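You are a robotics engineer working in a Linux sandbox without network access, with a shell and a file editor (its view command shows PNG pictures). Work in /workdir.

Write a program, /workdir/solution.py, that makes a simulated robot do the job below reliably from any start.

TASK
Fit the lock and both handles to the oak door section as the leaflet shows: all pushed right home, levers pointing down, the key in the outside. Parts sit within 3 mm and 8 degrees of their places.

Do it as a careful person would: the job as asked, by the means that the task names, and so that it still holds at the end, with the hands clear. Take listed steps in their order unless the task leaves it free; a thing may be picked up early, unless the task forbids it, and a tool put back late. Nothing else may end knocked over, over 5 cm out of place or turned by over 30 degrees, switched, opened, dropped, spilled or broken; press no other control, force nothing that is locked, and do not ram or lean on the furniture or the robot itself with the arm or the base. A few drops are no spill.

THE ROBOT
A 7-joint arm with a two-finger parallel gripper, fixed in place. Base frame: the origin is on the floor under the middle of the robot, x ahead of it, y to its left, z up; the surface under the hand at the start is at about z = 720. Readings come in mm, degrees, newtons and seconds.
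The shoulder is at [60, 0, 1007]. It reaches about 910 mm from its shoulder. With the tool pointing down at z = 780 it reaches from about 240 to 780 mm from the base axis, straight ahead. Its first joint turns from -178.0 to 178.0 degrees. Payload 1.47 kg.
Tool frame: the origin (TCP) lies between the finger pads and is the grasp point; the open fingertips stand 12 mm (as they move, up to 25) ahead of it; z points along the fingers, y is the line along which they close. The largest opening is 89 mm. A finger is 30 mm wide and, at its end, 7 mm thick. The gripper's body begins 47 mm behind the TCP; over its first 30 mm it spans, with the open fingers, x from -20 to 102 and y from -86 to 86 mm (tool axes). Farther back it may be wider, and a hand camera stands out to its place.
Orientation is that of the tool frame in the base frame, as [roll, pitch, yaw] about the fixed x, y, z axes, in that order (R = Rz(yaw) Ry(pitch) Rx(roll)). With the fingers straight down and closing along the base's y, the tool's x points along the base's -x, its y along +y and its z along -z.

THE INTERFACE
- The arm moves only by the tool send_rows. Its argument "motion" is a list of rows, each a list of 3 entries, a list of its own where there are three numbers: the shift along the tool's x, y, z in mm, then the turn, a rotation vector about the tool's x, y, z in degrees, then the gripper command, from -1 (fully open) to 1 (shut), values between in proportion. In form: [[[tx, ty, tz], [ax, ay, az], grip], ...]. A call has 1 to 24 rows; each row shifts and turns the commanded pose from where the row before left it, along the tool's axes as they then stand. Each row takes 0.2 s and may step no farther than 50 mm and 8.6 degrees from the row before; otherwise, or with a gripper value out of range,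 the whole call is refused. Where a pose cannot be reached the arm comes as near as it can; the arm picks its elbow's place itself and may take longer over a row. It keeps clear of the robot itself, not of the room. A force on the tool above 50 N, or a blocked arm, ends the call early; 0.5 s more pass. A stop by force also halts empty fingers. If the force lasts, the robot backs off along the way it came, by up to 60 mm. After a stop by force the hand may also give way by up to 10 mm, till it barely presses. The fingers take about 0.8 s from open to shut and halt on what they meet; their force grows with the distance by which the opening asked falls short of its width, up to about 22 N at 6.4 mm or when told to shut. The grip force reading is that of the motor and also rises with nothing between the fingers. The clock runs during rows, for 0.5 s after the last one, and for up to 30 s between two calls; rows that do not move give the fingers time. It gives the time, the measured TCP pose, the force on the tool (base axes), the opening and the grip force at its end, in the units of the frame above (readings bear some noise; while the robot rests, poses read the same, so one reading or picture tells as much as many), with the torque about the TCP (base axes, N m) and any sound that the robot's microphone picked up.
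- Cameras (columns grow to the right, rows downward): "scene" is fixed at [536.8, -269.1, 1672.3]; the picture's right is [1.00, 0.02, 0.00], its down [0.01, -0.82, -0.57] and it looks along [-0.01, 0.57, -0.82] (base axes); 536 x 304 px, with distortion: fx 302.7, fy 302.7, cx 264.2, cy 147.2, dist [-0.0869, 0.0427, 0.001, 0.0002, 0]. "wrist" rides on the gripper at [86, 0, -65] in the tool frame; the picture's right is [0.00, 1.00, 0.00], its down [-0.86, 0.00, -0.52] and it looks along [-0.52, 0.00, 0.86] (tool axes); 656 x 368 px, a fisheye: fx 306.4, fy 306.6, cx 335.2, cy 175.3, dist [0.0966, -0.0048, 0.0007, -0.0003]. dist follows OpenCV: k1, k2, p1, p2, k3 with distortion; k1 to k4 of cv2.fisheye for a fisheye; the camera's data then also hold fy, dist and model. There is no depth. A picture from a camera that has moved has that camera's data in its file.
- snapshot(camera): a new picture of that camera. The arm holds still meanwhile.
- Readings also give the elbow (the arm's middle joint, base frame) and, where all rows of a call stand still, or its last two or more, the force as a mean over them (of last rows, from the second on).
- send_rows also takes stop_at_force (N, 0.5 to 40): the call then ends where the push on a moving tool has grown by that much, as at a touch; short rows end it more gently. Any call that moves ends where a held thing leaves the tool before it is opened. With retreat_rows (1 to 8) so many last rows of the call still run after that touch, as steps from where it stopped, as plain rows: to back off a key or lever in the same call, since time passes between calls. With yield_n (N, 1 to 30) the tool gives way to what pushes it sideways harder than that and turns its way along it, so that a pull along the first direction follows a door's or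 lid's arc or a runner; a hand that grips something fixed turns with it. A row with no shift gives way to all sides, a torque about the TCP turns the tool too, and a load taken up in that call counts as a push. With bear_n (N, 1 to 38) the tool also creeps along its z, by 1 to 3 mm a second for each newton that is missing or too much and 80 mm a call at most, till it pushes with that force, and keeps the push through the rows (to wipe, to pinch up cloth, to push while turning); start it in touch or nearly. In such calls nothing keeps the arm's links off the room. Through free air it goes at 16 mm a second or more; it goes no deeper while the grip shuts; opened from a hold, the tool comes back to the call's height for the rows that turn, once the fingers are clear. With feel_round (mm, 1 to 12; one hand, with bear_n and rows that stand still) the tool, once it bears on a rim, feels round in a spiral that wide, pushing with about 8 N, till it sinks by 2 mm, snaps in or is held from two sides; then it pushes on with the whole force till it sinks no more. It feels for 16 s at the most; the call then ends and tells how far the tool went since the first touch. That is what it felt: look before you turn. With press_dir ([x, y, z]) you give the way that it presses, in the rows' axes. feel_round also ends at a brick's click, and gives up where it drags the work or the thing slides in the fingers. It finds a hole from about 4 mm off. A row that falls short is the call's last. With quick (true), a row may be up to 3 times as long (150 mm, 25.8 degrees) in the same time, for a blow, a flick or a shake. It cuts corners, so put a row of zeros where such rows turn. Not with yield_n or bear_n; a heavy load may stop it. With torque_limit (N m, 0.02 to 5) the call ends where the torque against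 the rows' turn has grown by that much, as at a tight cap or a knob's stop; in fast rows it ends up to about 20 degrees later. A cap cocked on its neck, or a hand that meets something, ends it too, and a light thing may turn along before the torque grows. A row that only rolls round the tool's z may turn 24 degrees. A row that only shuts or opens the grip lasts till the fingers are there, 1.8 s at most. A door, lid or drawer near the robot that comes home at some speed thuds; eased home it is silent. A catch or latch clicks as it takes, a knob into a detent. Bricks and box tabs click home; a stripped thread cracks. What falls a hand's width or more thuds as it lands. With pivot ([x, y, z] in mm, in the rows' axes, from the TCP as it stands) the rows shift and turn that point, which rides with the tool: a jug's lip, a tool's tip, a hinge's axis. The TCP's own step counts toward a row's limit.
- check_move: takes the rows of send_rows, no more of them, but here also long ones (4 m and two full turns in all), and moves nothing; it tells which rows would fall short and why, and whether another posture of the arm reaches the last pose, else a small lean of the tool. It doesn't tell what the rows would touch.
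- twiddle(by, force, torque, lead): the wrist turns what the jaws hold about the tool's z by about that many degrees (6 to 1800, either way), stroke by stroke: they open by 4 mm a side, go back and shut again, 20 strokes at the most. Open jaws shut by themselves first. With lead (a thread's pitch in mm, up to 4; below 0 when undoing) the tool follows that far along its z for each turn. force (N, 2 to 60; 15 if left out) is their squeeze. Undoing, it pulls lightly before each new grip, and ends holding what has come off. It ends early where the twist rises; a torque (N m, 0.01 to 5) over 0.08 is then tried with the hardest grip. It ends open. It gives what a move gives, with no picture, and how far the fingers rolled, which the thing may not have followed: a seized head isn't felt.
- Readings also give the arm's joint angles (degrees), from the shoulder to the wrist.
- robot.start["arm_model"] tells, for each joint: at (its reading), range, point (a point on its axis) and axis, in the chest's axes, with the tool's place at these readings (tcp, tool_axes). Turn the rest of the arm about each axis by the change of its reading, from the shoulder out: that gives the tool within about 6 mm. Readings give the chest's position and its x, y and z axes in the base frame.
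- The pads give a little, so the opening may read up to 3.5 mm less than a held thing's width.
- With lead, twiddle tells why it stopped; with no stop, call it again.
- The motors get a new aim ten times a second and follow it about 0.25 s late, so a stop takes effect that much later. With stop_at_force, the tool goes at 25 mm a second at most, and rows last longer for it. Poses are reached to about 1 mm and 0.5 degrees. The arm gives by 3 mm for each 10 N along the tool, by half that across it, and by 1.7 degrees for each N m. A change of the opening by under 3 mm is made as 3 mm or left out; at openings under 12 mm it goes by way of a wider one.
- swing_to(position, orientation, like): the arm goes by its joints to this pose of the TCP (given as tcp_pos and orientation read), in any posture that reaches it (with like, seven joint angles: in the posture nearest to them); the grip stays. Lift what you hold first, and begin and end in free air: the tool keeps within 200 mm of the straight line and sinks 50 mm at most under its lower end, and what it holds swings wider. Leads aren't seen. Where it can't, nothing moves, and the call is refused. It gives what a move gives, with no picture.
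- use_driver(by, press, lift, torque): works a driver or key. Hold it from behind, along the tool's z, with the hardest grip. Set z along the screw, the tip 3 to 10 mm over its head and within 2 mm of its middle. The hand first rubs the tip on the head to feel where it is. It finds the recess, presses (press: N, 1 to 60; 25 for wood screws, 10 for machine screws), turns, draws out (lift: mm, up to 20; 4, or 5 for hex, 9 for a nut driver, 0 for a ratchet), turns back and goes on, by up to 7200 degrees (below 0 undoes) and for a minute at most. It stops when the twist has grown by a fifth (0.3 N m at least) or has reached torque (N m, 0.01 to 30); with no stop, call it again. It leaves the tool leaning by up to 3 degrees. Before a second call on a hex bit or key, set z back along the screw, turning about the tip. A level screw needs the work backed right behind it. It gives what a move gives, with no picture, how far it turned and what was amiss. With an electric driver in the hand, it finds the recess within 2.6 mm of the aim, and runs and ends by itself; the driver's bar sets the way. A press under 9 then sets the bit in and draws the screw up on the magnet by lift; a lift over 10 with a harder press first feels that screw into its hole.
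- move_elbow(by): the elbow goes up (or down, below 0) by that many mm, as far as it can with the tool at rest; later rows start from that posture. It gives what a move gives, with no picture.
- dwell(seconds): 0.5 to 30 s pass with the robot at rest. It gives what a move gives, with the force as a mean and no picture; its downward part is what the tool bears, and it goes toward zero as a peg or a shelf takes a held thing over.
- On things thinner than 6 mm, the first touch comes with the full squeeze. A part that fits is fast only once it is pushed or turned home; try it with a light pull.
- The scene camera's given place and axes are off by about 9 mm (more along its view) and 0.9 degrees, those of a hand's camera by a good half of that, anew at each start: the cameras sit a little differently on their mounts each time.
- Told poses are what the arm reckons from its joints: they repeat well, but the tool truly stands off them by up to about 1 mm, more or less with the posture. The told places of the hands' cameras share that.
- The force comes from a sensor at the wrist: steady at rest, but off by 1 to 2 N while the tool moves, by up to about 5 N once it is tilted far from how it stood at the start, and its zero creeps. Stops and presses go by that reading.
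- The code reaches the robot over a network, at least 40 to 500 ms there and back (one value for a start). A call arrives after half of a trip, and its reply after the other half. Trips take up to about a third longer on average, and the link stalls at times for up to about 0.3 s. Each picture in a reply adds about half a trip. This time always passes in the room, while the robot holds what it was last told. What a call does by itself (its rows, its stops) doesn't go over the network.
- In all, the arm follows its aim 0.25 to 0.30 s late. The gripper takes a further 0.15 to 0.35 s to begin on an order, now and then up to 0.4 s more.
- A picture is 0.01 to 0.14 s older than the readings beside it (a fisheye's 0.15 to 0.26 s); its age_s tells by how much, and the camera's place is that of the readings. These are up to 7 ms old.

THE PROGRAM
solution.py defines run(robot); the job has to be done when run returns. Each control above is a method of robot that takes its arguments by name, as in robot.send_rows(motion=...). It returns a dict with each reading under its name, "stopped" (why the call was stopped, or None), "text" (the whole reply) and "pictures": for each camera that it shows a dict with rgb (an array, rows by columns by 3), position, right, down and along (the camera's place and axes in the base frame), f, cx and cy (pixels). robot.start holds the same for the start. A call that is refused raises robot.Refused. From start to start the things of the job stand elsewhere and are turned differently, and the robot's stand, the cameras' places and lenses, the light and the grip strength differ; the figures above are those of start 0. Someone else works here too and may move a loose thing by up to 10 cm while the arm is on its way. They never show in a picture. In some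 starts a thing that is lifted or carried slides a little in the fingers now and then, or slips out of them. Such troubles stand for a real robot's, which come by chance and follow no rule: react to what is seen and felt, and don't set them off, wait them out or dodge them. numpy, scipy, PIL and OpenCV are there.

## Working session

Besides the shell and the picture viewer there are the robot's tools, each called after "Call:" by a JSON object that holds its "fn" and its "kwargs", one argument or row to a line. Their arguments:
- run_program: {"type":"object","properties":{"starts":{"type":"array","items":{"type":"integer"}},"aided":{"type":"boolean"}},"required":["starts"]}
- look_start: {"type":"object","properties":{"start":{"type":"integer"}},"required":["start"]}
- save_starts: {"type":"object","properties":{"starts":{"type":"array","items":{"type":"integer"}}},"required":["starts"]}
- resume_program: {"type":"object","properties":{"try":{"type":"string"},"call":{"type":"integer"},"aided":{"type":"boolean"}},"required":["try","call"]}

Start 0 reads:
clock: 0.0
tcp_pos: [310.2, 427.3, 1129.7]
orientation: [-180.0, 0.0, 180.0]
wrist_force: [0.0, 0.0, 0.0]
ft_torque: [0.0, 0.0, 0.0]
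width: 88.8
finger_force: 0.0
joint angles: [58.0, 5.0, 1.8, 84.2, -0.2, 90.8, -120.2]
elbow: [100.1, 66.9, 1293.9]
chest position: [-0.1, 0.1, 1006.7]
chest axes: [[1.0, 0.0, 0.0], [0.0, 1.0, 0.0], [0.0, 0.0, 1.0]]
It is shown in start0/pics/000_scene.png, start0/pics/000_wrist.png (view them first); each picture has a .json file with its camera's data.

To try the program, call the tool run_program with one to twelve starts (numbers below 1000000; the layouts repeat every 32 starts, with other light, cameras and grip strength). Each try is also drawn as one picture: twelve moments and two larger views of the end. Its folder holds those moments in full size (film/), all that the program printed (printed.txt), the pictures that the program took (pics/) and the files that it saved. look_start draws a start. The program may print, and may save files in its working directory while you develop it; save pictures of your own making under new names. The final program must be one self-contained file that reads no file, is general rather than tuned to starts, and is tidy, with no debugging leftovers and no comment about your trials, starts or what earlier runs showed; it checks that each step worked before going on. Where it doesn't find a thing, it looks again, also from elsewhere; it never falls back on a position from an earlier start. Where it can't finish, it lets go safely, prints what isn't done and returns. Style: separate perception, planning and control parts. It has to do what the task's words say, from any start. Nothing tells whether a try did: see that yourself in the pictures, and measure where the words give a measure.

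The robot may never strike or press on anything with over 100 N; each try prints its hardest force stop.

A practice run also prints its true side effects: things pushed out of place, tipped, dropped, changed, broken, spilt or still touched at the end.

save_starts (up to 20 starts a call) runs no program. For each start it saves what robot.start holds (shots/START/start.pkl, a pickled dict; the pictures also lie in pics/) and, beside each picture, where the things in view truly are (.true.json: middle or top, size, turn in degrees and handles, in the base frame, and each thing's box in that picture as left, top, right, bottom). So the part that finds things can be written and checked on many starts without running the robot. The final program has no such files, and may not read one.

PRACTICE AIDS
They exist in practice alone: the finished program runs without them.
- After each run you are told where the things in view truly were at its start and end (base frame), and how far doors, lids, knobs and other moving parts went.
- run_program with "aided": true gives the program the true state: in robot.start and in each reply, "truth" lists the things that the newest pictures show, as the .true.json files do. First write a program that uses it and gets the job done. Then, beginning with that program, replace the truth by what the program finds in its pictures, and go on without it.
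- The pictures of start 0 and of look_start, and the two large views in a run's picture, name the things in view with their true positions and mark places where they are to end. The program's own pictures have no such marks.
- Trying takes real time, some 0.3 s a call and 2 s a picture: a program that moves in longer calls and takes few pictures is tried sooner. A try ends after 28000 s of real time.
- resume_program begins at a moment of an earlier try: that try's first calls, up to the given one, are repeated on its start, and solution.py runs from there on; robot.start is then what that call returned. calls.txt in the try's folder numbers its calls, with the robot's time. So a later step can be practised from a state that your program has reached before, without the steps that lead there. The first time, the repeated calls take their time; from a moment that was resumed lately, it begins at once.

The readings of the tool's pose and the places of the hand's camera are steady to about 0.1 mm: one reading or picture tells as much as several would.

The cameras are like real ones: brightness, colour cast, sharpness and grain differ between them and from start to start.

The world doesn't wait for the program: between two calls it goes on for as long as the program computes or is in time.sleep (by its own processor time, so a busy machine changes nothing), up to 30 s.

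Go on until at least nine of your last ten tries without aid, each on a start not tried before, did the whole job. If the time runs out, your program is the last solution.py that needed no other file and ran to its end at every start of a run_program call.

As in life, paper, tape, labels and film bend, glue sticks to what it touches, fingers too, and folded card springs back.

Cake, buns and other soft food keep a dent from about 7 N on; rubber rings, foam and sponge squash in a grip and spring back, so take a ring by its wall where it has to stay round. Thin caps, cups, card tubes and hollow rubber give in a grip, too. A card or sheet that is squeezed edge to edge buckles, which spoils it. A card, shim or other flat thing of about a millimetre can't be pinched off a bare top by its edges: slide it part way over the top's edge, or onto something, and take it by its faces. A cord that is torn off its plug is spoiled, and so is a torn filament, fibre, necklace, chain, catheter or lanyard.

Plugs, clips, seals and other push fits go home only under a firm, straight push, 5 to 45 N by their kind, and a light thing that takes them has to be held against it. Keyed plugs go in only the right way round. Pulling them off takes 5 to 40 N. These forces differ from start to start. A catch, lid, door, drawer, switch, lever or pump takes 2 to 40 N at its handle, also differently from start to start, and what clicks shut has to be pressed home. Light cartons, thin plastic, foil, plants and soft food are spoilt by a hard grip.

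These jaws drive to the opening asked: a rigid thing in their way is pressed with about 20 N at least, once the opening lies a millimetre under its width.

```bash
cd /workdir; ls -laR . | head -50; cat start0/pics/*.json; nproc; free -g; python3 -c "import cv2, scipy, numpy; print(cv2.__version__, scipy.__version__, numpy.__version__)"
```

```text
.:
total 16
drwxr-xr-x  4 agent agent 4096 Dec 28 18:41 .
drwxr-xr-x 22 root  root  4096 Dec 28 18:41 ..
drwxr-xr-x  2 agent agent 4096 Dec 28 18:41 pics
drwxr-xr-x  3 agent agent 4096 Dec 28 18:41 start0

./pics:
total 8
drwxr-xr-x 2 agent agent 4096 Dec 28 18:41 .
drwxr-xr-x 4 agent agent 4096 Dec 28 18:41 ..

./start0:
total 12
drwxr-xr-x 3 agent agent 4096 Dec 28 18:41 .
drwxr-xr-x 4 agent agent 4096 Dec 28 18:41 ..
drwxr-xr-x 2 agent agent 4096 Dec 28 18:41 pics

./start0/pics:
total 644
drwxr-xr-x 2 agent agent   4096 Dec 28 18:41 .
drwxr-xr-x 3 agent agent   4096 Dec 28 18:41 ..
-rw-r--r-- 1 agent agent    272 Jan  1  1970 000_scene.json
-rw-r--r-- 1 agent agent 253529 Jan  1  1970 000_scene.png
-rw-r--r-- 1 agent agent    271 Jan  1  1970 000_wrist.json
-rw-r--r-- 1 agent agent 386719 Jan  1  1970 000_wrist.png
{"position": [536.8, -269.1, 1672.3], "right": [0.9999, 0.016, 0.0], "down": [0.0132, -0.8203, -0.5718], "along": [-0.0092, 0.5718, -0.8204], "f": 302.7, "cx": 264.2, "cy": 147.2, "fy": 302.7, "dist": [-0.0869, 0.0427, 0.001, 0.0002, 0], "model": "radial", "age_s": 0.072}{"position": [223.6, 427.9, 1193.8], "right": [0.0001, 1.0, -0.0007], "down": [0.8565, 0.0003, 0.5162], "along": [0.5162, -0.0007, -0.8565], "f": 306.4, "cx": 335.2, "cy": 175.3, "fy": 306.6, "dist": [0.0966, -0.0048, 0.0007, -0.0003], "model": "fisheye", "age_s": 0.219}2
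               total        used        free      shared  buff/cache   available
Mem:               3           0           3           0           0           3
Swap:              0           0           0
4.12.0 1.16.1 2.3.5
```

View /workdir/start0/pics/000_scene.png

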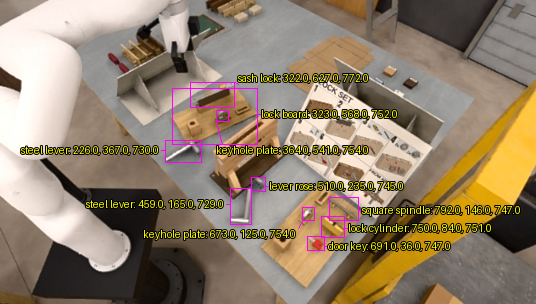

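View /workdir/start0/pics/000_wrist.png

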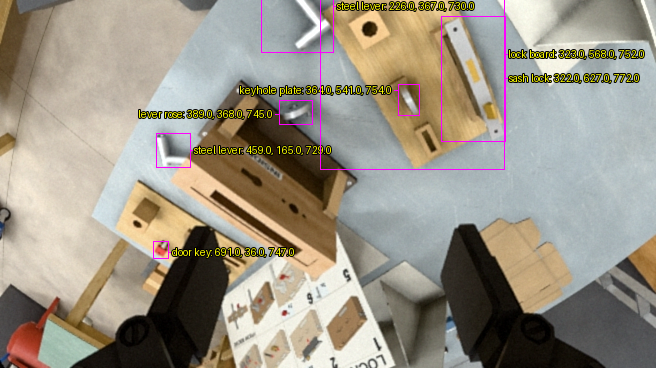

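Call:
{"fn": "save_starts", "kwargs": {
  "starts": [0,1,2,3,4,5,6,7,8,9,10,11,12,13,14,15]
}}

```text
shots/0: start.pkl, pics/000_scene.true.json, pics/000_wrist.true.json
shots/1: start.pkl, pics/000_scene.true.json, pics/000_wrist.true.json
shots/2: start.pkl, pics/000_scene.true.json, pics/000_wrist.true.json
shots/3: start.pkl, pics/000_scene.true.json, pics/000_wrist.true.json
shots/4: start.pkl, pics/000_scene.true.json, pics/000_wrist.true.json
shots/5: start.pkl, pics/000_scene.true.json, pics/000_wrist.true.json
shots/6: start.pkl, pics/000_scene.true.json, pics/000_wrist.true.json
shots/7: start.pkl, pics/000_scene.true.json, pics/000_wrist.true.json
shots/8: start.pkl, pics/000_scene.true.json, pics/000_wrist.true.json
shots/9: start.pkl, pics/000_scene.true.json, pics/000_wrist.true.json
shots/10: start.pkl, pics/000_scene.true.json, pics/000_wrist.true.json
shots/11: start.pkl, pics/000_scene.true.json, pics/000_wrist.true.json
shots/12: start.pkl, pics/000_scene.true.json, pics/000_wrist.true.json
shots/13: start.pkl, pics/000_scene.true.json, pics/000_wrist.true.json
shots/14: start.pkl, pics/000_scene.true.json, pics/000_wrist.true.json
shots/15: start.pkl, pics/000_scene.true.json, pics/000_wrist.true.json
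```

Call:
{"fn": "look_start", "kwargs": {
  "start": 1
}}

```text
clock: 0.0
tcp_pos: [474.6, 245.4, 1162.1]
orientation: [-180.0, 0.1, 180.0]
wrist_force: [0.0, 0.0, 0.0]
ft_torque: [0.0, 0.0, 0.0]
width: 88.8
finger_force: 0.1
joint angles: [16.3, 4.2, 15.4, 79.9, -1.2, 96.0, -148.5]
elbow: [125.1, 32.9, 1295.9]
chest position: [-0.1, -0.0, 1006.9]
chest axes: [[1.0, -0.0002, 0.0], [0.0002, 1.0, 0.0], [0.0, 0.0, 1.0]]
pictures: runs/002_start1/pics/000_scene.png, runs/002_start1/pics/000_wrist.png
```

```bash
cd /workdir; ls -R shots/0 runs; cat shots/0/pics/*.true.json; python3 -c "
import pickle
d=pickle.load(open('shots/0/start.pkl','rb'))
for k,v in d.items():
    if k!='pictures': print(k, v)
for k,v in d['pictures'].items():
    print(k,{a:(b.shape if a=='rgb' else b) for a,b in v.items()})
"
```

```text
runs:
002_start1

runs/002_start1:
pics

runs/002_start1/pics:
000_scene.json
000_scene.png
000_wrist.json
000_wrist.png

shots/0:
pics
start.pkl

shots/0/pics:
000_scene.json
000_scene.png
000_scene.true.json
000_wrist.json
000_wrist.png
000_wrist.true.json
{"time_s": 0.0, "things": [{"name": "sash lock", "centre": [322.0, 627.0, 772.0], "size": [22.0, 190.0, 86.0], "yaw": -58.0, "tilt": 0, "foot_top_z": [729.0, 815.0], "box": [190, 82, 234, 107]}, {"name": "square spindle", "centre": [792.0, 146.0, 747.0], "size": [110.0, 8.0, 8.0], "yaw": -42.0, "tilt": 0, "foot_top_z": [743.0, 751.0], "box": [329, 197, 358, 220]}, {"name": "lock cylinder", "centre": [750.0, 84.0, 751.0], "size": [66.0, 33.0, 16.0], "yaw": -42.0, "tilt": 1, "foot_top_z": [743.0, 760.0], "box": [321, 216, 344, 237]}, {"name": "lever rose", "centre": [389.0, 368.0, 745.0], "size": [23.0, 50.0, 50.0], "yaw": -162.0, "tilt": 0, "foot_top_z": [720.0, 770.0]}, {"name": "keyhole plate", "centre":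 [364.0, 541.0, 754.0], "size": [10.0, 50.0, 50.0], "yaw": -58.0, "tilt": 0, "foot_top_z": [729.0, 779.0], "box": [216, 110, 228, 121]}, {"name": "steel lever", "centre": [226.0, 367.0, 730.0], "size": [58.0, 19.0, 124.0], "yaw": 128.0, "tilt": 86, "foot_top_z": [712.0, 749.0], "box": [165, 140, 201, 162]}, {"name": "lever rose", "centre": [510.0, 235.0, 745.0], "size": [23.0, 50.0, 50.0], "yaw": 64.0, "tilt": 25, "foot_top_z": [712.0, 778.0], "box": [251, 177, 265, 191]}, {"name": "keyhole plate", "centre": [673.0, 125.0, 754.0], "size": [10.0, 50.0, 50.0], "yaw": -42.0, "tilt": 0, "foot_top_z": [729.0, 779.0], "box": [302, 207, 314, 220]}, {"name": "steel lever", "centre": [459.0, 165.0, 729.0], "size": [58.0, 19.0, 124.0], "yaw": -4.0, "tilt": 90, "foot_top_z": [720.0, 739.0], "box": [230, 188, 251, 224]}, {"name": "door key", "centre": [691.0, 36.0, 747.0], "size": [52.0, 25.0, 8.0], "yaw": -42.0, "tilt": 0, "foot_top_z": [743.0, 751.0], "box": [307, 236, 324, 250]}, {"name": "lock board", "centre": [323.0, 568.0, 752.0], "size": [180.0, 310.0, 65.0], "yaw": -58.0, "tilt": 0, "foot_top_z": [720.0, 785.0], "box": [172, 88, 257, 144]}]}{"time_s": 0.0, "things": [{"name": "sash lock", "centre": [322.0, 627.0, 772.0], "size": [22.0, 190.0, 86.0], "yaw": -58.0, "tilt": 0, "foot_top_z": [729.0, 815.0], "box": [441, 16, 505, 141]}, {"name": "square spindle", "centre": [792.0, 146.0, 747.0], "size": [110.0, 8.0, 8.0], "yaw": -42.0, "tilt": 0, "foot_top_z": [743.0, 751.0]}, {"name": "lock cylinder", "centre": [750.0, 84.0, 751.0], "size": [66.0, 33.0, 16.0], "yaw": -42.0, "tilt": 1, "foot_top_z": [743.0, 760.0]}, {"name": "lever rose", "centre": [389.0, 368.0, 745.0], "size": [23.0, 50.0, 50.0], "yaw": -162.0, "tilt": 0, "foot_top_z": [720.0, 770.0], "box": [279, 100, 312, 124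]}, {"name": "keyhole plate", "centre": [364.0, 541.0, 754.0], "size": [10.0, 50.0, 50.0], "yaw": -58.0, "tilt": 0, "foot_top_z": [729.0, 779.0], "box": [398, 84, 419, 115]}, {"name": "steel lever", "centre": [226.0, 367.0, 730.0], "size": [58.0, 19.0, 124.0], "yaw": 128.0, "tilt": 86, "foot_top_z": [712.0, 749.0], "box": [261, -42, 333, 52]}, {"name": "lever rose", "centre": [510.0, 235.0, 745.0], "size": [23.0, 50.0, 50.0], "yaw": 64.0, "tilt": 25, "foot_top_z": [712.0, 778.0]}, {"name": "keyhole plate", "centre": [673.0, 125.0, 754.0], "size": [10.0, 50.0, 50.0], "yaw": -42.0, "tilt": 0, "foot_top_z": [729.0, 779.0]}, {"name": "steel lever", "centre": [459.0, 165.0, 729.0], "size": [58.0, 19.0, 124.0], "yaw": -4.0, "tilt": 90, "foot_top_z": [720.0, 739.0], "box": [156, 133, 190, 167]}, {"name": "door key", "centre": [691.0, 36.0, 747.0], "size": [52.0, 25.0, 8.0], "yaw": -42.0, "tilt": 0, "foot_top_z": [743.0, 751.0], "box": [153, 241, 168, 258]}, {"name": "lock board", "centre": [323.0, 568.0, 752.0], "size": [180.0, 310.0, 65.0], "yaw": -58.0, "tilt": 0, "foot_top_z": [720.0, 785.0], "box": [320, -55, 504, 169]}]}stopped None
text clock: 0.0
tcp_pos: [310.2, 427.3, 1129.7]
orientation: [-180.0, 0.0, 180.0]
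wrist_force: [0.0, 0.0, 0.0]
ft_torque: [0.0, 0.0, 0.0]
width: 88.8
finger_force: 0.0
joint angles: [58.0, 5.0, 1.8, 84.2, -0.2, 90.8, -120.2]
elbow: [100.1, 66.9, 1293.9]
chest position: [-0.1, 0.1, 1006.7]
chest axes: [[1.0, 0.0, 0.0], [0.0, 1.0, 0.0], [0.0, 0.0, 1.0]]
clock 0.0
tcp_pos [310.2, 427.3, 1129.7]
orientation [-180.0, 0.0, 180.0]
wrist_force [0.0, 0.0, 0.0]
ft_torque [0.0, 0.0, 0.0]
width 88.8
finger_force 0.0
joint angles [58.0, 5.0, 1.8, 84.2, -0.2, 90.8, -120.2]
elbow [100.1, 66.9, 1293.9]
chest position [-0.1, 0.1, 1006.7]
chest axes [[1.0, 0.0, 0.0], [0.0, 1.0, 0.0], [0.0, 0.0, 1.0]]
arm_model {'at': [58.0, 5.01, 1.8, 84.23, -0.16, 90.77, -120.18], 'range': [[-175.0, 175.0], [-116.0, 118.0], [-175.0, 175.0], [-3.0, 181.0], [-175.0, 175.0], [-95.0, 178.0], [-175.0, 175.0]], 'point': [[60.0, 0.0, 0.0], [60.0, 0.0, 0.0], [73.6, 21.7, 291.9], [99.9, 66.9, 287.3], [271.9, 361.9, 369.4], [271.9, 361.9, 369.4], [310.1, 427.5, 272.3]], 'axis': [[0.0, 0.0, 1.0], [-0.8481, 0.5299, 0.0], [0.0463, 0.074, 0.9962], [-0.8642, 0.5031, 0.0027], [0.5031, 0.8641, 0.0133], [-0.8642, 0.5032, 0.0], [-0.0001, -0.0001, -1.0]], 'slides': [False, False, False, False, False, False, False], 'tcp': [310.1, 427.5, 122.6], 'tool_axes': [[-1.0, 0.0005, 0.0001], [0.0005, 1.0, -0.0001], [-0.0001, -0.0001, -1.0]]}
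scene {'position': array([ 536.8, -269.1, 1672.3]), 'right': array([0.9999, 0.016 , 0.    ]), 'down': array([ 0.0132, -0.8203, -0.5718]), 'along': array([-0.0092,  0.5718, -0.8204]), 'f': 302.7, 'cx': 264.2, 'cy': 147.2, 'fy': 302.7, 'dist': array([-0.0869,  0.0427,  0.001 ,  0.0002,  0.    ]), 'model': 'radial', 'age_s': 0.072, 'rgb': (304, 536, 3)}
wrist {'position': array([ 223.6,  427.9, 1193.8]), 'right': array([ 1.e-04,  1.e+00, -7.e-04]), 'down': array([8.565e-01, 3.000e-04, 5.162e-01]), 'along': array([ 5.162e-01, -7.000e-04, -8.565e-01]), 'f': 306.4, 'cx': 335.2, 'cy': 175.3, 'fy': 306.6, 'dist': array([ 0.0966, -0.0048,  0.0007, -0.0003]), 'model': 'fisheye', 'age_s': 0.219, 'rgb': (368, 656, 3)}
```

View /workdir/runs/002_start1/pics/000_scene.png

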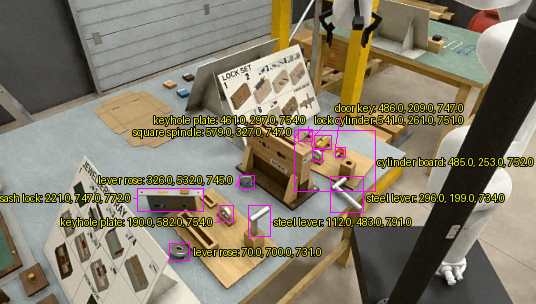

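View /workdir/runs/002_start1/pics/000_wrist.png

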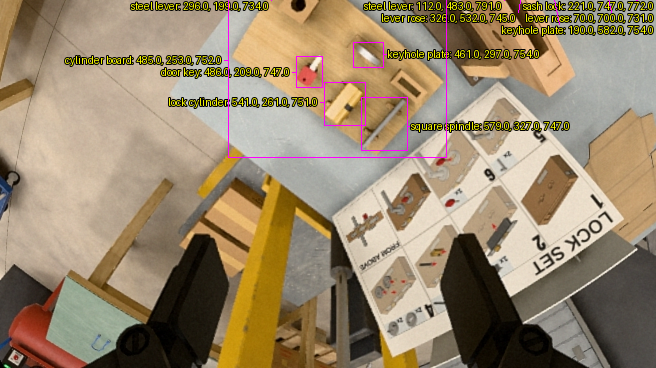

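```bash
cd /workdir; mkdir -p v; cat > mont.py <<'E'
import sys,cv2,numpy as np
def mont(files,out,cols=2,scale=1.0):
    ims=[cv2.imread(f) if isinstance(f,str) else f for f in files]
    ims=[cv2.resize(i,None,fx=scale,fy=scale,interpolation=cv2.INTER_CUBIC) for i in ims]
    h=max(i.shape[0] for i in ims);w=max(i.shape[1] for i in ims)
    rows=(len(ims)+cols-1)//cols
    M=np.zeros((rows*h,cols*w,3),np.uint8)
    for k,i in enumerate(ims):
        M[k//cols*h:k//cols*h+i.shape[0],k%cols*w:k%cols*w+i.shape[1]]=i
    cv2.imwrite(out,M)
if __name__=='__main__':
    mont(sys.argv[4:],sys.argv[1],int(sys.argv[2]),float(sys.argv[3]))
E
python3 mont.py v/a.png 1 3 shots/0/pics/000_scene.png
python3 mont.py v/b.png 3 1.1 shots/{2,3,4,5,6,7,8,9,10,11,12,13}/pics/000_scene.png
python3 - <<'E'
import json
for s in range(16):
    d=json.load(open(f'shots/{s}/pics/000_scene.true.json'))
    print(s)
    for t in d['things']: print('   ',t['name'],t['centre'],t['yaw'],t['tilt'], t['size'] if 'board' in t['name'] or 'door s' in t['name'] else '') if any(k in t['name'] for k in ['board','lever','door s','oak']) else None
E
```

```text
0
    lever rose [389.0, 368.0, 745.0] -162.0 0 
    steel lever [226.0, 367.0, 730.0] 128.0 86 
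    lever rose [510.0, 235.0, 745.0] 64.0 25 
    steel lever [459.0, 165.0, 729.0] -4.0 90 
    lock board [323.0, 568.0, 752.0] -58.0 0 [180.0, 310.0, 65.0]
1
    lever rose [70.0, 700.0, 731.0] -31.0 60 
    steel lever [112.0, 483.0, 791.0] 134.0 0 
    lever rose [326.0, 532.0, 745.0] 1.0 0 
    steel lever [296.0, 199.0, 734.0] 126.0 88 
    cylinder board [485.0, 253.0, 752.0] -37.0 0 [180.0, 310.0, 65.0]
2
    lever rose [244.0, 786.0, 731.0] -132.0 90 
    steel lever [159.0, 515.0, 729.0] 154.0 90 
    lever rose [304.0, 278.0, 745.0] 59.0 0 
    steel lever [335.0, 448.0, 738.0] -8.0 99 
3
    lever rose [372.0, 133.0, 731.0] 95.0 90 
    steel lever [278.0, 54.0, 729.0] 40.0 90 
    lever rose [265.0, -223.0, 745.0] -4.0 0 
    steel lever [364.0, -235.0, 734.0] -4.0 85 
    lock board [478.0, 251.0, 752.0] -95.0 0 [180.0, 310.0, 65.0]
4
    lever rose [228.0, 533.0, 754.0] 17.0 0 
    steel lever [353.0, 556.0, 735.0] -36.0 89 
    lever rose [575.0, 360.0, 754.0] 39.0 0 
    steel lever [486.0, 180.0, 791.0] -34.0 0 
5
    lever rose [191.0, 646.0, 734.0] 135.0 85 
    steel lever [370.0, 459.0, 735.0] -137.0 85 
    lever rose [453.0, 179.0, 745.0] 35.0 0 
    steel lever [488.0, 89.0, 733.0] 129.0 82 
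6
    lever rose [143.0, 404.0, 745.0] -155.0 0 
    steel lever [191.0, 427.0, 791.0] 112.0 0 
    lever rose [763.0, 86.0, 745.0] 120.0 0 
    steel lever [428.0, 207.0, 729.0] -8.0 90 
    lock board [265.0, 524.0, 752.0] -68.0 0 [180.0, 310.0, 65.0]
7
    lever rose [180.0, 409.0, 745.0] 81.0 0 
    steel lever [113.0, 472.0, 791.0] 133.0 0 
    lever rose [368.0, 253.0, 745.0] 47.0 0 
    steel lever [407.0, 119.0, 791.0] -46.0 0 
8
    lever rose [314.0, 508.0, 745.0] -115.0 0 
    steel lever [219.0, 521.0, 791.0] 135.0 0 
    lever rose [517.0, 264.0, 745.0] 131.0 0 
    steel lever [430.0, 252.0, 729.0] -86.0 90 
9
    lever rose [112.0, 564.0, 754.0] -124.0 0 
    steel lever [161.0, 402.0, 729.0] 9.0 90 
    lever rose [427.0, 226.0, 745.0] 53.0 0 
    steel lever [381.0, 229.0, 740.0] -118.0 93 
    lock board [226.0, 607.0, 752.0] -62.0 0 [180.0, 310.0, 65.0]
10
    lever rose [167.0, 443.0, 745.0] 25.0 0 
    steel lever [238.0, 539.0, 735.0] -147.0 96 
    lever rose [354.0, 377.0, 745.0] -48.0 0 
    steel lever [354.0, 312.0, 729.0] 117.0 90 
    cylinder board [578.0, 244.0, 752.0] -41.0 0 [180.0, 310.0, 65.0]
11
    steel lever [302.0, 6.0, 735.0] 64.0 89 
    lever rose [534.0, -279.0, 745.0] -174.0 0 
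    steel lever [346.0, -214.0, 729.0] -83.0 90 
    cylinder board [406.0, -404.0, 752.0] -87.0 0 [180.0, 310.0, 65.0]
12
    lever rose [365.0, 526.0, 745.0] -68.0 0 
    steel lever [262.0, 416.0, 730.0] 176.0 86 
    lever rose [448.0, -4.0, 745.0] -121.0 0 
    steel lever [359.0, 119.0, 729.0] 18.0 90 
13
    lever rose [336.0, 161.0, 745.0] -157.0 0 
    steel lever [402.0, 201.0, 791.0] 82.0 0 
    lever rose [455.0, -208.0, 745.0] -15.0 68 
    steel lever [366.0, -218.0, 729.0] 103.0 90 
14
    lever rose [356.0, -28.0, 745.0] 117.0 0 
    steel lever [388.0, 53.0, 729.0] 95.0 90 
    lever rose [364.0, -240.0, 745.0] 130.0 0 
    steel lever [300.0, -302.0, 729.0] 123.0 90 
    cylinder board [418.0, -419.0, 752.0] -84.0 0 [180.0, 310.0, 65.0]
15
    lever rose [241.0, 317.0, 745.0] 32.0 0 
    steel lever [335.0, 463.0, 791.0] 132.0 0 
    lever rose [517.0, 293.0, 745.0] -62.0 0 
    steel lever [440.0, 206.0, 729.0] -22.0 90 
```

View /workdir/v/a.png

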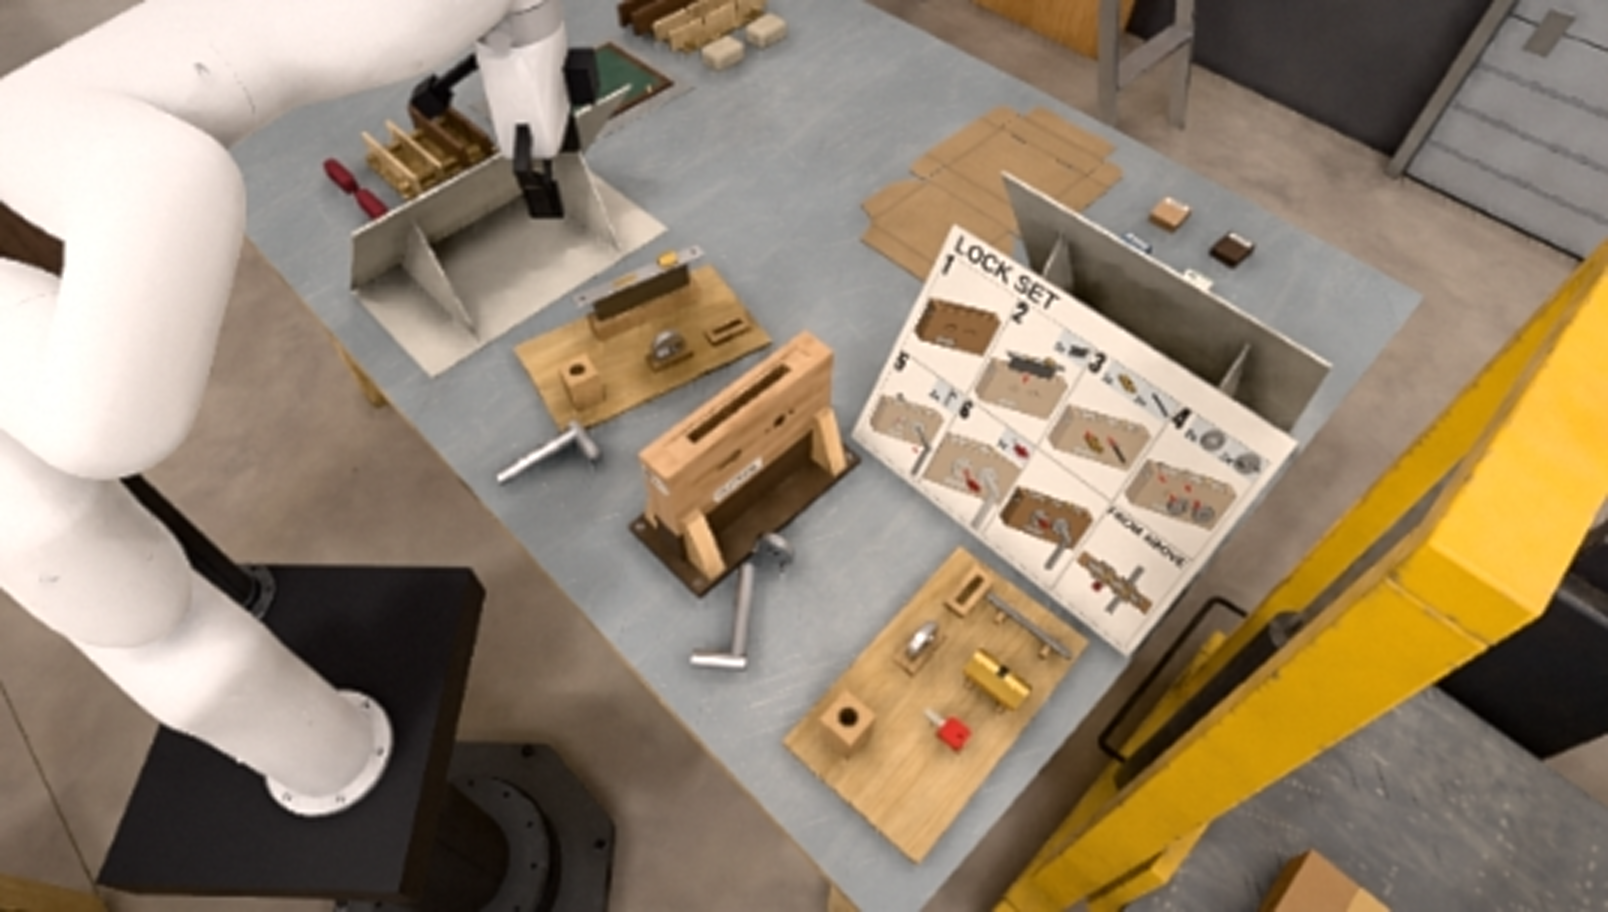

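View /workdir/v/b.png

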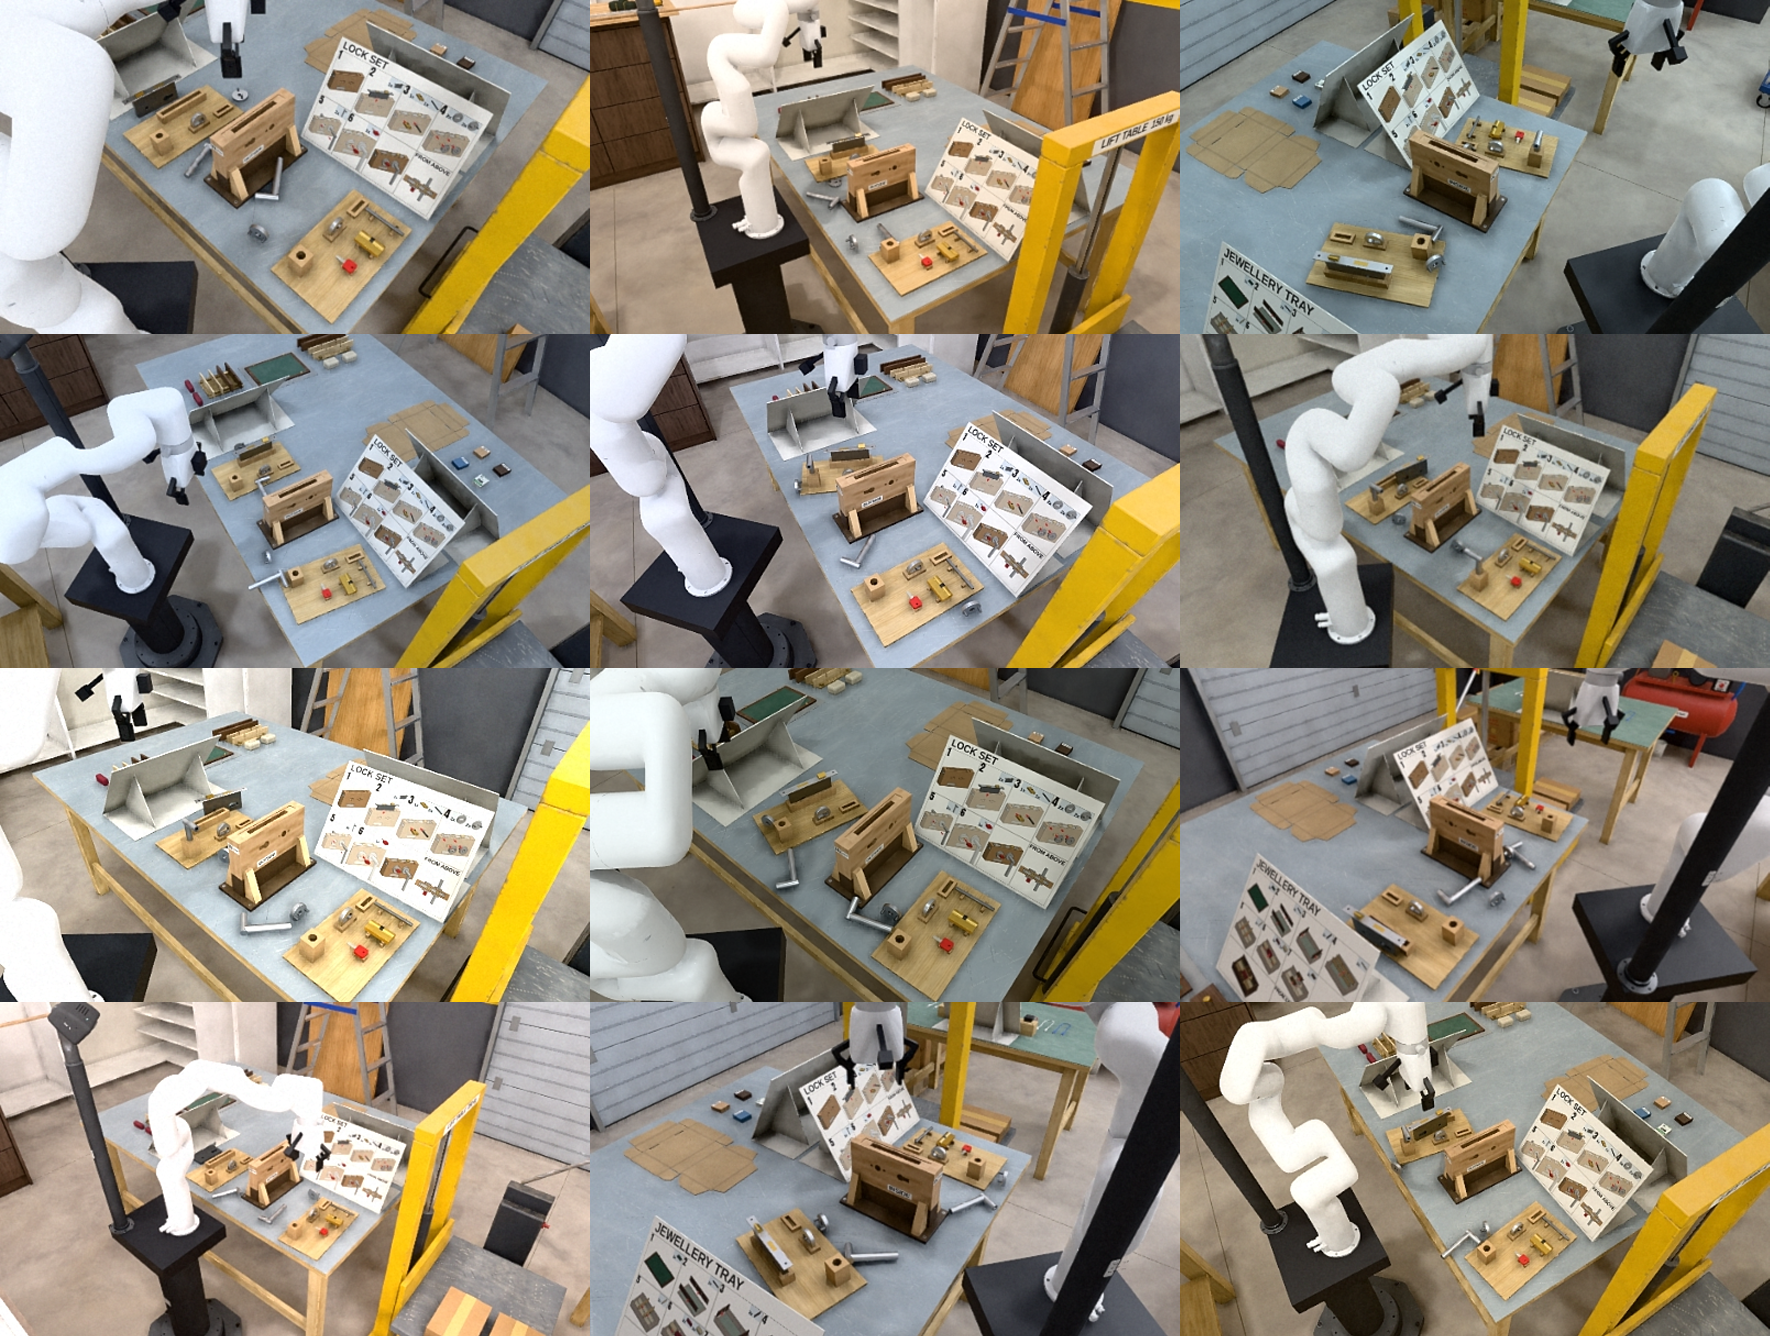

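Call:
{"fn": "save_starts", "kwargs": {
  "starts": [16,17,18,19,20,21,22,23,24,25,26,27,28,29,30,31]
}}

```text
shots/16: start.pkl, pics/000_scene.true.json, pics/000_wrist.true.json
shots/17: start.pkl, pics/000_scene.true.json, pics/000_wrist.true.json
shots/18: start.pkl, pics/000_scene.true.json, pics/000_wrist.true.json
shots/19: start.pkl, pics/000_scene.true.json, pics/000_wrist.true.json
shots/20: start.pkl, pics/000_scene.true.json, pics/000_wrist.true.json
shots/21: start.pkl, pics/000_scene.true.json, pics/000_wrist.true.json
shots/22: start.pkl, pics/000_scene.true.json, pics/000_wrist.true.json
shots/23: start.pkl, pics/000_scene.true.json, pics/000_wrist.true.json
shots/24: start.pkl, pics/000_scene.true.json, pics/000_wrist.true.json
shots/25: start.pkl, pics/000_scene.true.json, pics/000_wrist.true.json
shots/26: start.pkl, pics/000_scene.true.json, pics/000_wrist.true.json
shots/27: start.pkl, pics/000_scene.true.json, pics/000_wrist.true.json
shots/28: start.pkl, pics/000_scene.true.json, pics/000_wrist.true.json
shots/29: start.pkl, pics/000_scene.true.json, pics/000_wrist.true.json
shots/30: start.pkl, pics/000_scene.true.json, pics/000_wrist.true.json
shots/31: start.pkl, pics/000_scene.true.json, pics/000_wrist.true.json
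```

```bash
cd /workdir; mkdir -p src; cat > src/x0.py <<'E'
import numpy as np, pickle, json
from scipy.spatial.transform import Rotation as Rot
def unit(v):
    v=np.asarray(v,float); return v/np.linalg.norm(v)
CAM=np.array([86.,0,-65]); ALONG=unit([-0.5162,0,0.8565]); RIGHT=np.array([0,1.,0]); DOWN=np.cross(ALONG,RIGHT)
RC=np.c_[RIGHT,DOWN,ALONG]
class Arm:
    def __init__(s,robot):
        s.r=robot; s.g=-1.0; s.take(robot.start); s.n=0; s.shots=[]
    def take(s,rep):
        s.rep=rep; s.p=np.array(rep['tcp_pos'],float); s.R=Rot.from_euler('xyz',rep['orientation'],degrees=True).as_matrix()
    def rows(s,p,R,step=45,astep=8):
        rv=Rot.from_matrix(s.R.T@R).as_rotvec(degrees=True)
        n=max(1,int(np.ceil(max(np.linalg.norm(p-s.p)/step,np.linalg.norm(rv)/astep))))
        out=[];Rk=s.R.copy()
        for k in range(n):
            out.append([list(map(float,Rk.T@((p-s.p)/n))),list(map(float,rv/n)),s.g])
            Rk=Rk@Rot.from_rotvec(rv/n,degrees=True).as_matrix()
        return out
    def move(s,p,R=None,**kw):
        R=s.R if R is None else R; p=np.asarray(p,float)
        rows=s.rows(p,R,kw.pop('step',45))
        for i in range(0,len(rows),24):
            s.take(s.r.send_rows(motion=rows[i:i+24],**kw))
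            if s.rep['stopped']: print('stopped',s.rep['stopped']); break
        print('move err',np.round(s.p-p,1),np.round(Rot.from_matrix(s.R.T@R).as_rotvec(degrees=True),1),np.round(s.rep['joint angles'],0),list(s.rep.get('pictures',{}).keys()))
    def look(s,target,along,dist,right):
        along=unit(along); right=unit(np.asarray(right)-np.dot(right,along)*along)
        R=np.c_[right,np.cross(along,right),along]@RC.T
        p=np.asarray(target)-along*dist-R@CAM
        return p,R
    def snap(s,cam='wrist'):
        rep=s.r.snapshot(camera=cam); s.shots.append(rep); return rep
def run(robot):
    a=Arm(robot)
    print(json.dumps(robot.start.get('truth'))[:3000])
    th=np.radians(40); u=np.array([np.cos(th),np.sin(th),0]); v=np.array([-u[1],u[0],0]); z=np.array([0,0,1.])
    def view(t,al,d,right=v):
        p,R=a.look(t,al,d,right); print('to',np.round(p)); 
        a.move([a.p[0],a.p[1],max(a.p[2],1020)]); a.move([p[0],p[1],max(p[2],1020)],R); a.move(p,R); r=a.snap(); return r
    r=view([450,320,800],[0,0,-1] ,450); print(r['text']); print(r.keys())
    print(json.dumps(r.get('truth'))[:3000])
    view([700,430,850],u*0.7-z*0.7,330)
    view([720,90,750],u*0.3-z,260)
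    view([322,570,750],u*0.3-z,270)
    pickle.dump(a.shots,open('shots.pkl','wb'))
E
cp src/x0.py solution.py
```

```text
(no output)
```

Call:
{"fn": "run_program", "kwargs": {
  "starts": [0],
  "aided": true
}}

```text
start 0: the program ran to its end; ended at 18 s after 16 calls; force stops 0; side effects: none; picture: runs/004_start0/film.png
truly, at the start (base frame, mm): sash lock middle [322.0, 627.0, 772.0], turned -58.0 degrees; square spindle middle [792.0, 146.0, 747.0], turned -42.0 degrees; lock cylinder middle [750.0, 84.0, 751.0], turned -42.0 degrees; lever rose middle [389.0, 368.0, 745.0], turned -162.0 degrees; keyhole plate middle [364.0, 541.0, 754.0], turned -58.0 degrees; steel lever middle [226.0, 367.0, 730.0], turned 128.0 degrees; lever rose middle [510.0, 235.0, 745.0], turned 64.0 degrees; keyhole plate middle [673.0, 125.0, 754.0], turned -42.0 degrees; steel lever middle [459.0, 165.0, 729.0], turned -4.0 degrees; door key middle [691.0, 36.0, 747.0], turned -42.0 degrees; lock board middle [323.0, 568.0, 752.0], turned -58.0 degrees
truly, at the end (base frame, mm): sash lock middle [322.0, 627.0, 772.0], turned -58.0 degrees; square spindle middle [792.0, 146.0, 747.0], turned -42.0 degrees; lock cylinder middle [750.0, 84.0, 751.0], turned -42.0 degrees; lever rose middle [389.0, 368.0, 745.0], turned -162.0 degrees; keyhole plate middle [364.0, 541.0, 754.0], turned -58.0 degrees; steel lever middle [226.0, 367.0, 730.0], turned 128.0 degrees; lever rose middle [510.0, 235.0, 745.0], turned 64.0 degrees; keyhole plate middle [673.0, 125.0, 754.0], turned -42.0 degrees; steel lever middle [459.0, 165.0, 729.0], turned -4.0 degrees; door key middle [691.0, 36.0, 747.0], turned -42.0 degrees; lock board middle [323.0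, 568.0, 752.0], turned -58.0 degrees; leaflet middle [105.0, 743.0, 838.0], turned -135.0 degrees
7 -16.5] [  45.   44.    1.   21.    5.  133. -154.] []
move err [-72.2  33.3  -8.9] [  4.5  12.5 -16.2] [  45.   44.    1.   21.    5.  133. -155.] []
taken
dict_keys(['stopped', 'text', 'taken', 'truth', 'pictures'])
[{"name": "sash lock", "centre": [322.0, 627.0, 772.0], "size": [22.0, 190.0, 86.0], "yaw": -58.0, "tilt": 0, "foot_top_z": [729.0, 815.0]}, {"name": "square spindle", "centre": [792.0, 146.0, 747.0], "size": [110.0, 8.0, 8.0], "yaw": -42.0, "tilt": 0, "foot_top_z": [743.0, 751.0]}, {"name": "lock cylinder", "centre": [750.0, 84.0, 751.0], "size": [66.0, 33.0, 16.0], "yaw": -42.0, "tilt": 1, "foot_top_z": [743.0, 760.0]}, {"name": "lever rose", "centre": [389.0, 368.0, 745.0], "size": [23.0, 50.0, 50.0], "yaw": -162.0, "tilt": 0, "foot_top_z": [720.0, 770.0]}, {"name": "keyhole plate", "centre": [364.0, 541.0, 754.0], "size": [10.0, 50.0, 50.0], "yaw": -58.0, "tilt": 0, "foot_top_z": [729.0, 779.0]}, {"name": "steel lever", "centre": [226.0, 367.0, 730.0], "size": [58.0, 19.0, 124.0], "yaw": 128.0, "tilt": 86, "foot_top_z": [712.0, 749.0]}, {"name": "lever rose", "centre": [510.0, 235.0, 745.0], "size": [23.0, 50.0, 50.0], "yaw": 64.0, "tilt": 25, "foot_top_z": [712.0, 778.0]}, {"name": "keyhole plate", "centre": [673.0, 125.0, 754.0], "size": [10.0, 50.0, 50.0], "yaw": -42.0, "tilt": 0, "foot_top_z": [729.0, 779.0]}, {"name": "steel lever", "centre": [459.0, 165.0, 729.0], "size": [58.0, 19.0, 124.0], "yaw": -4.0, "tilt": 90, "foot_top_z": [720.0, 739.0]}, {"name": "door key", "centre": [691.0, 36.0, 747.0], "size": [52.0, 25.0, 8.0], "yaw": -42.0, "tilt": 0, "foot_top_z": [743.0, 751.0]}]
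to [ 597.  344. 1041.]
move err [ 0.1  0.2 -0.3] [-0.1 -0.   0. ] [  45.   44.    1.   22.    5.  133. -155.] []
move err [ 0.  -1.3 -0.9] [ 0.   0.1 -0.3] [  -4.   28.   47.   81.  -21.   66. -175.] []
move err [ 0.1 -0.   0.7] [-0.1 -0.1  0.3] [  -3.   28.   47.   81.  -22.   67. -176.] []
to [714.  85. 915.]
move err [0.1 0.  0. ] [0. 0. 0.] [  -3.   28.   47.   81.  -22.   67. -176.] []
move err [-56.7 124.1   8.8] [ 0.  13.7  0. ] [ -10.   72.  111.   51.  -88.  118. -175.] []
move err [-55.9 120.1 111.3] [ 0.3 13.2 -0.5] [ -11.   72.  111.   51.  -88.  118. -175.] []
to [314. 563. 924.]
move err [ 0.  -0.1  0.1] [0. 0. 0.] [ -11.   72.  111.   51.  -88.  118. -175.] []
move err [ 13.2 -16.9   0.9] [-0.1  0.8  0.1] [  51.   66.   95.   19.  -78.  126. -144.] []
move err [ 0.1 -0.4  0.6] [ 0.1 -0.   0.1] [  34.   75.   94.   50.  -70.  112. -130.] []
```

```bash
cd /workdir; ls runs/004_start0 runs/004_start0/pics; cut -c1-200 runs/004_start0/printed.txt; cat runs/004_start0/calls.txt | cut -c1-200; python3 mont.py v/a.png 2 1.4 runs/004_start0/pics/0{0[1-9],1*}_wrist.png 2>&1 | tail -1
```

```text
runs/004_start0:
calls.txt
film
film.png
pics
printed.txt
shots.pkl
solution.py

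runs/004_start0/pics:
000_scene.json
000_scene.png
000_wrist.json
000_wrist.png
004_wrist.json
004_wrist.png
009_wrist.json
009_wrist.png
013_wrist.json
013_wrist.png
019_wrist.json
019_wrist.png
[{"name": "sash lock", "centre": [322.0, 627.0, 772.0], "size": [22.0, 190.0, 86.0], "yaw": -58.0, "tilt": 0, "foot_top_z": [729.0, 815.0]}, {"name": "square spindle", "centre": [792.0, 146.0, 747.0],
to [ 481.  346. 1150.]
move err [-0.1  0.   0. ] [0. 0. 0.] [  58.    5.    2.   84.   -0.   91. -120.] []
move err [-71.9  34.3  -8.9] [  4.7  12.7 -16.5] [  45.   44.    1.   21.    5.  133. -154.] []
move err [-72.2  33.3  -8.9] [  4.5  12.5 -16.2] [  45.   44.    1.   21.    5.  133. -155.] []
taken
dict_keys(['stopped', 'text', 'taken', 'truth', 'pictures'])
[{"name": "sash lock", "centre": [322.0, 627.0, 772.0], "size": [22.0, 190.0, 86.0], "yaw": -58.0, "tilt": 0, "foot_top_z": [729.0, 815.0]}, {"name": "square spindle", "centre": [792.0, 146.0, 747.0],
to [ 597.  344. 1041.]
move err [ 0.1  0.2 -0.3] [-0.1 -0.   0. ] [  45.   44.    1.   22.    5.  133. -155.] []
move err [ 0.  -1.3 -0.9] [ 0.   0.1 -0.3] [  -4.   28.   47.   81.  -21.   66. -175.] []
move err [ 0.1 -0.   0.7] [-0.1 -0.1  0.3] [  -3.   28.   47.   81.  -22.   67. -176.] []
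to [714.  85. 915.]
move err [0.1 0.  0. ] [0. 0. 0.] [  -3.   28.   47.   81.  -22.   67. -176.] []
move err [-56.7 124.1   8.8] [ 0.  13.7  0. ] [ -10.   72.  111.   51.  -88.  118. -175.] []
move err [-55.9 120.1 111.3] [ 0.3 13.2 -0.5] [ -11.   72.  111.   51.  -88.  118. -175.] []
to [314. 563. 924.]
move err [ 0.  -0.1  0.1] [0. 0. 0.] [ -11.   72.  111.   51.  -88.  118. -175.] []
move err [ 13.2 -16.9   0.9] [-0.1  0.8  0.1] [  51.   66.   95.   19.  -78.  126. -144.] []
move err [ 0.1 -0.4  0.6] [ 0.1 -0.   0.1] [  34.   75.   94.   50.  -70.  112. -130.] []
1 0.9 s send_rows
2 2.7 s send_rows
3 3.7 s send_rows
4 3.9 s snapshot
5 4.9 s send_rows
6 7.0 s send_rows
7 7.9 s send_rows
8 8.1 s snapshot
9 9.1 s send_rows
10 10.9 s send_rows
11 11.8 s send_rows
12 12.0 s snapshot
13 13.1 s send_rows
14 16.5 s send_rows
15 17.8 s send_rows
16 18.0 s snapshot
```

View /workdir/runs/004_start0/film.png

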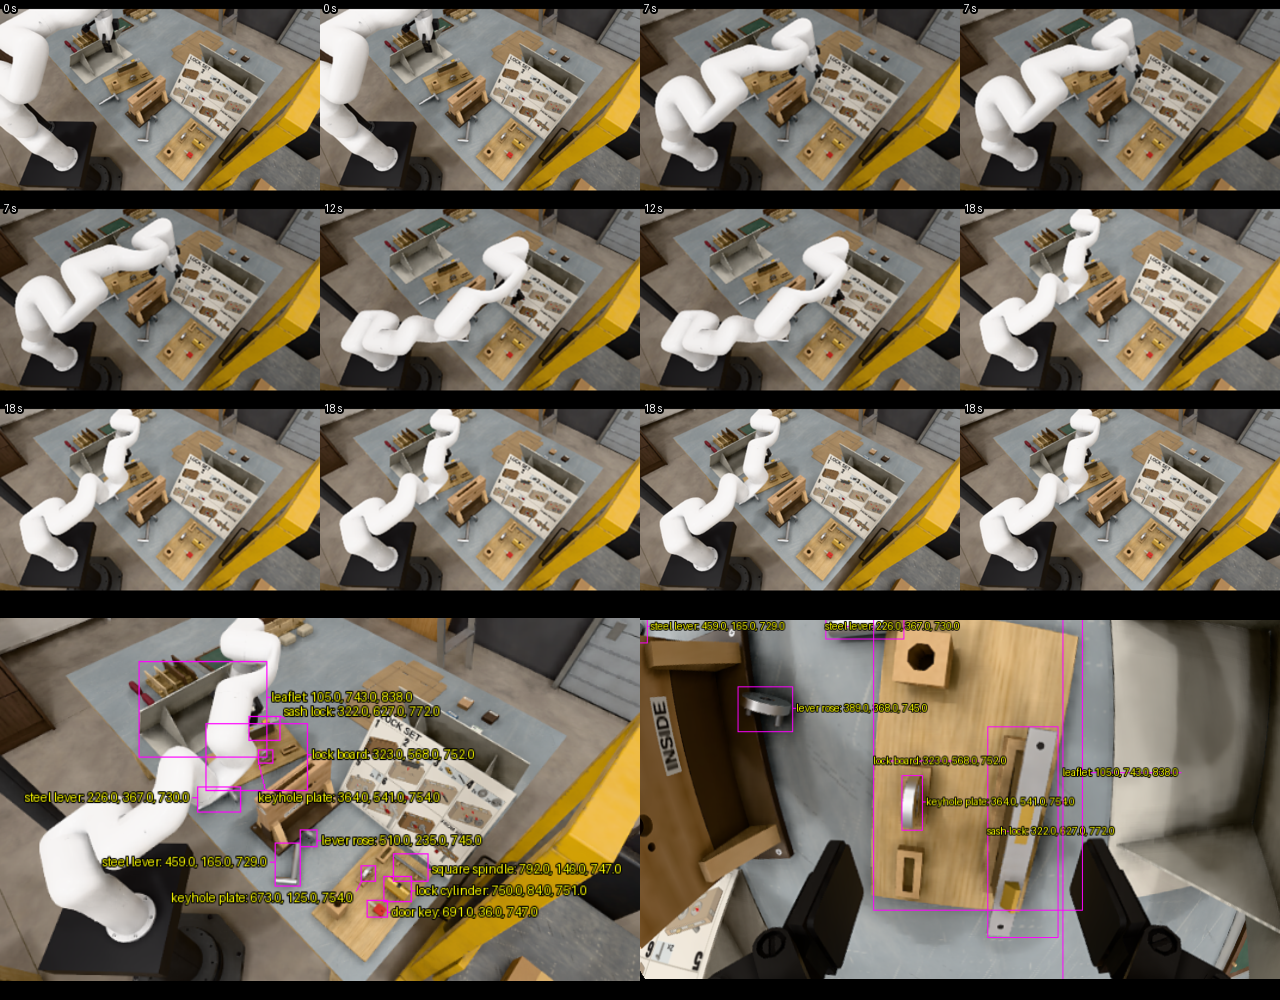

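```bash
cd /workdir; python3 mont.py v/a.png 2 1.4 runs/004_start0/pics/0{04,13,19}_wrist.png; python3 -c "
import cv2
i=cv2.imread('runs/004_start0/pics/009_wrist.png'); cv2.imwrite('v/b.png',cv2.resize(i[::-1,::-1],None,fx=2.6,fy=2.6,interpolation=cv2.INTER_CUBIC))"
```

```text
(no output)
```

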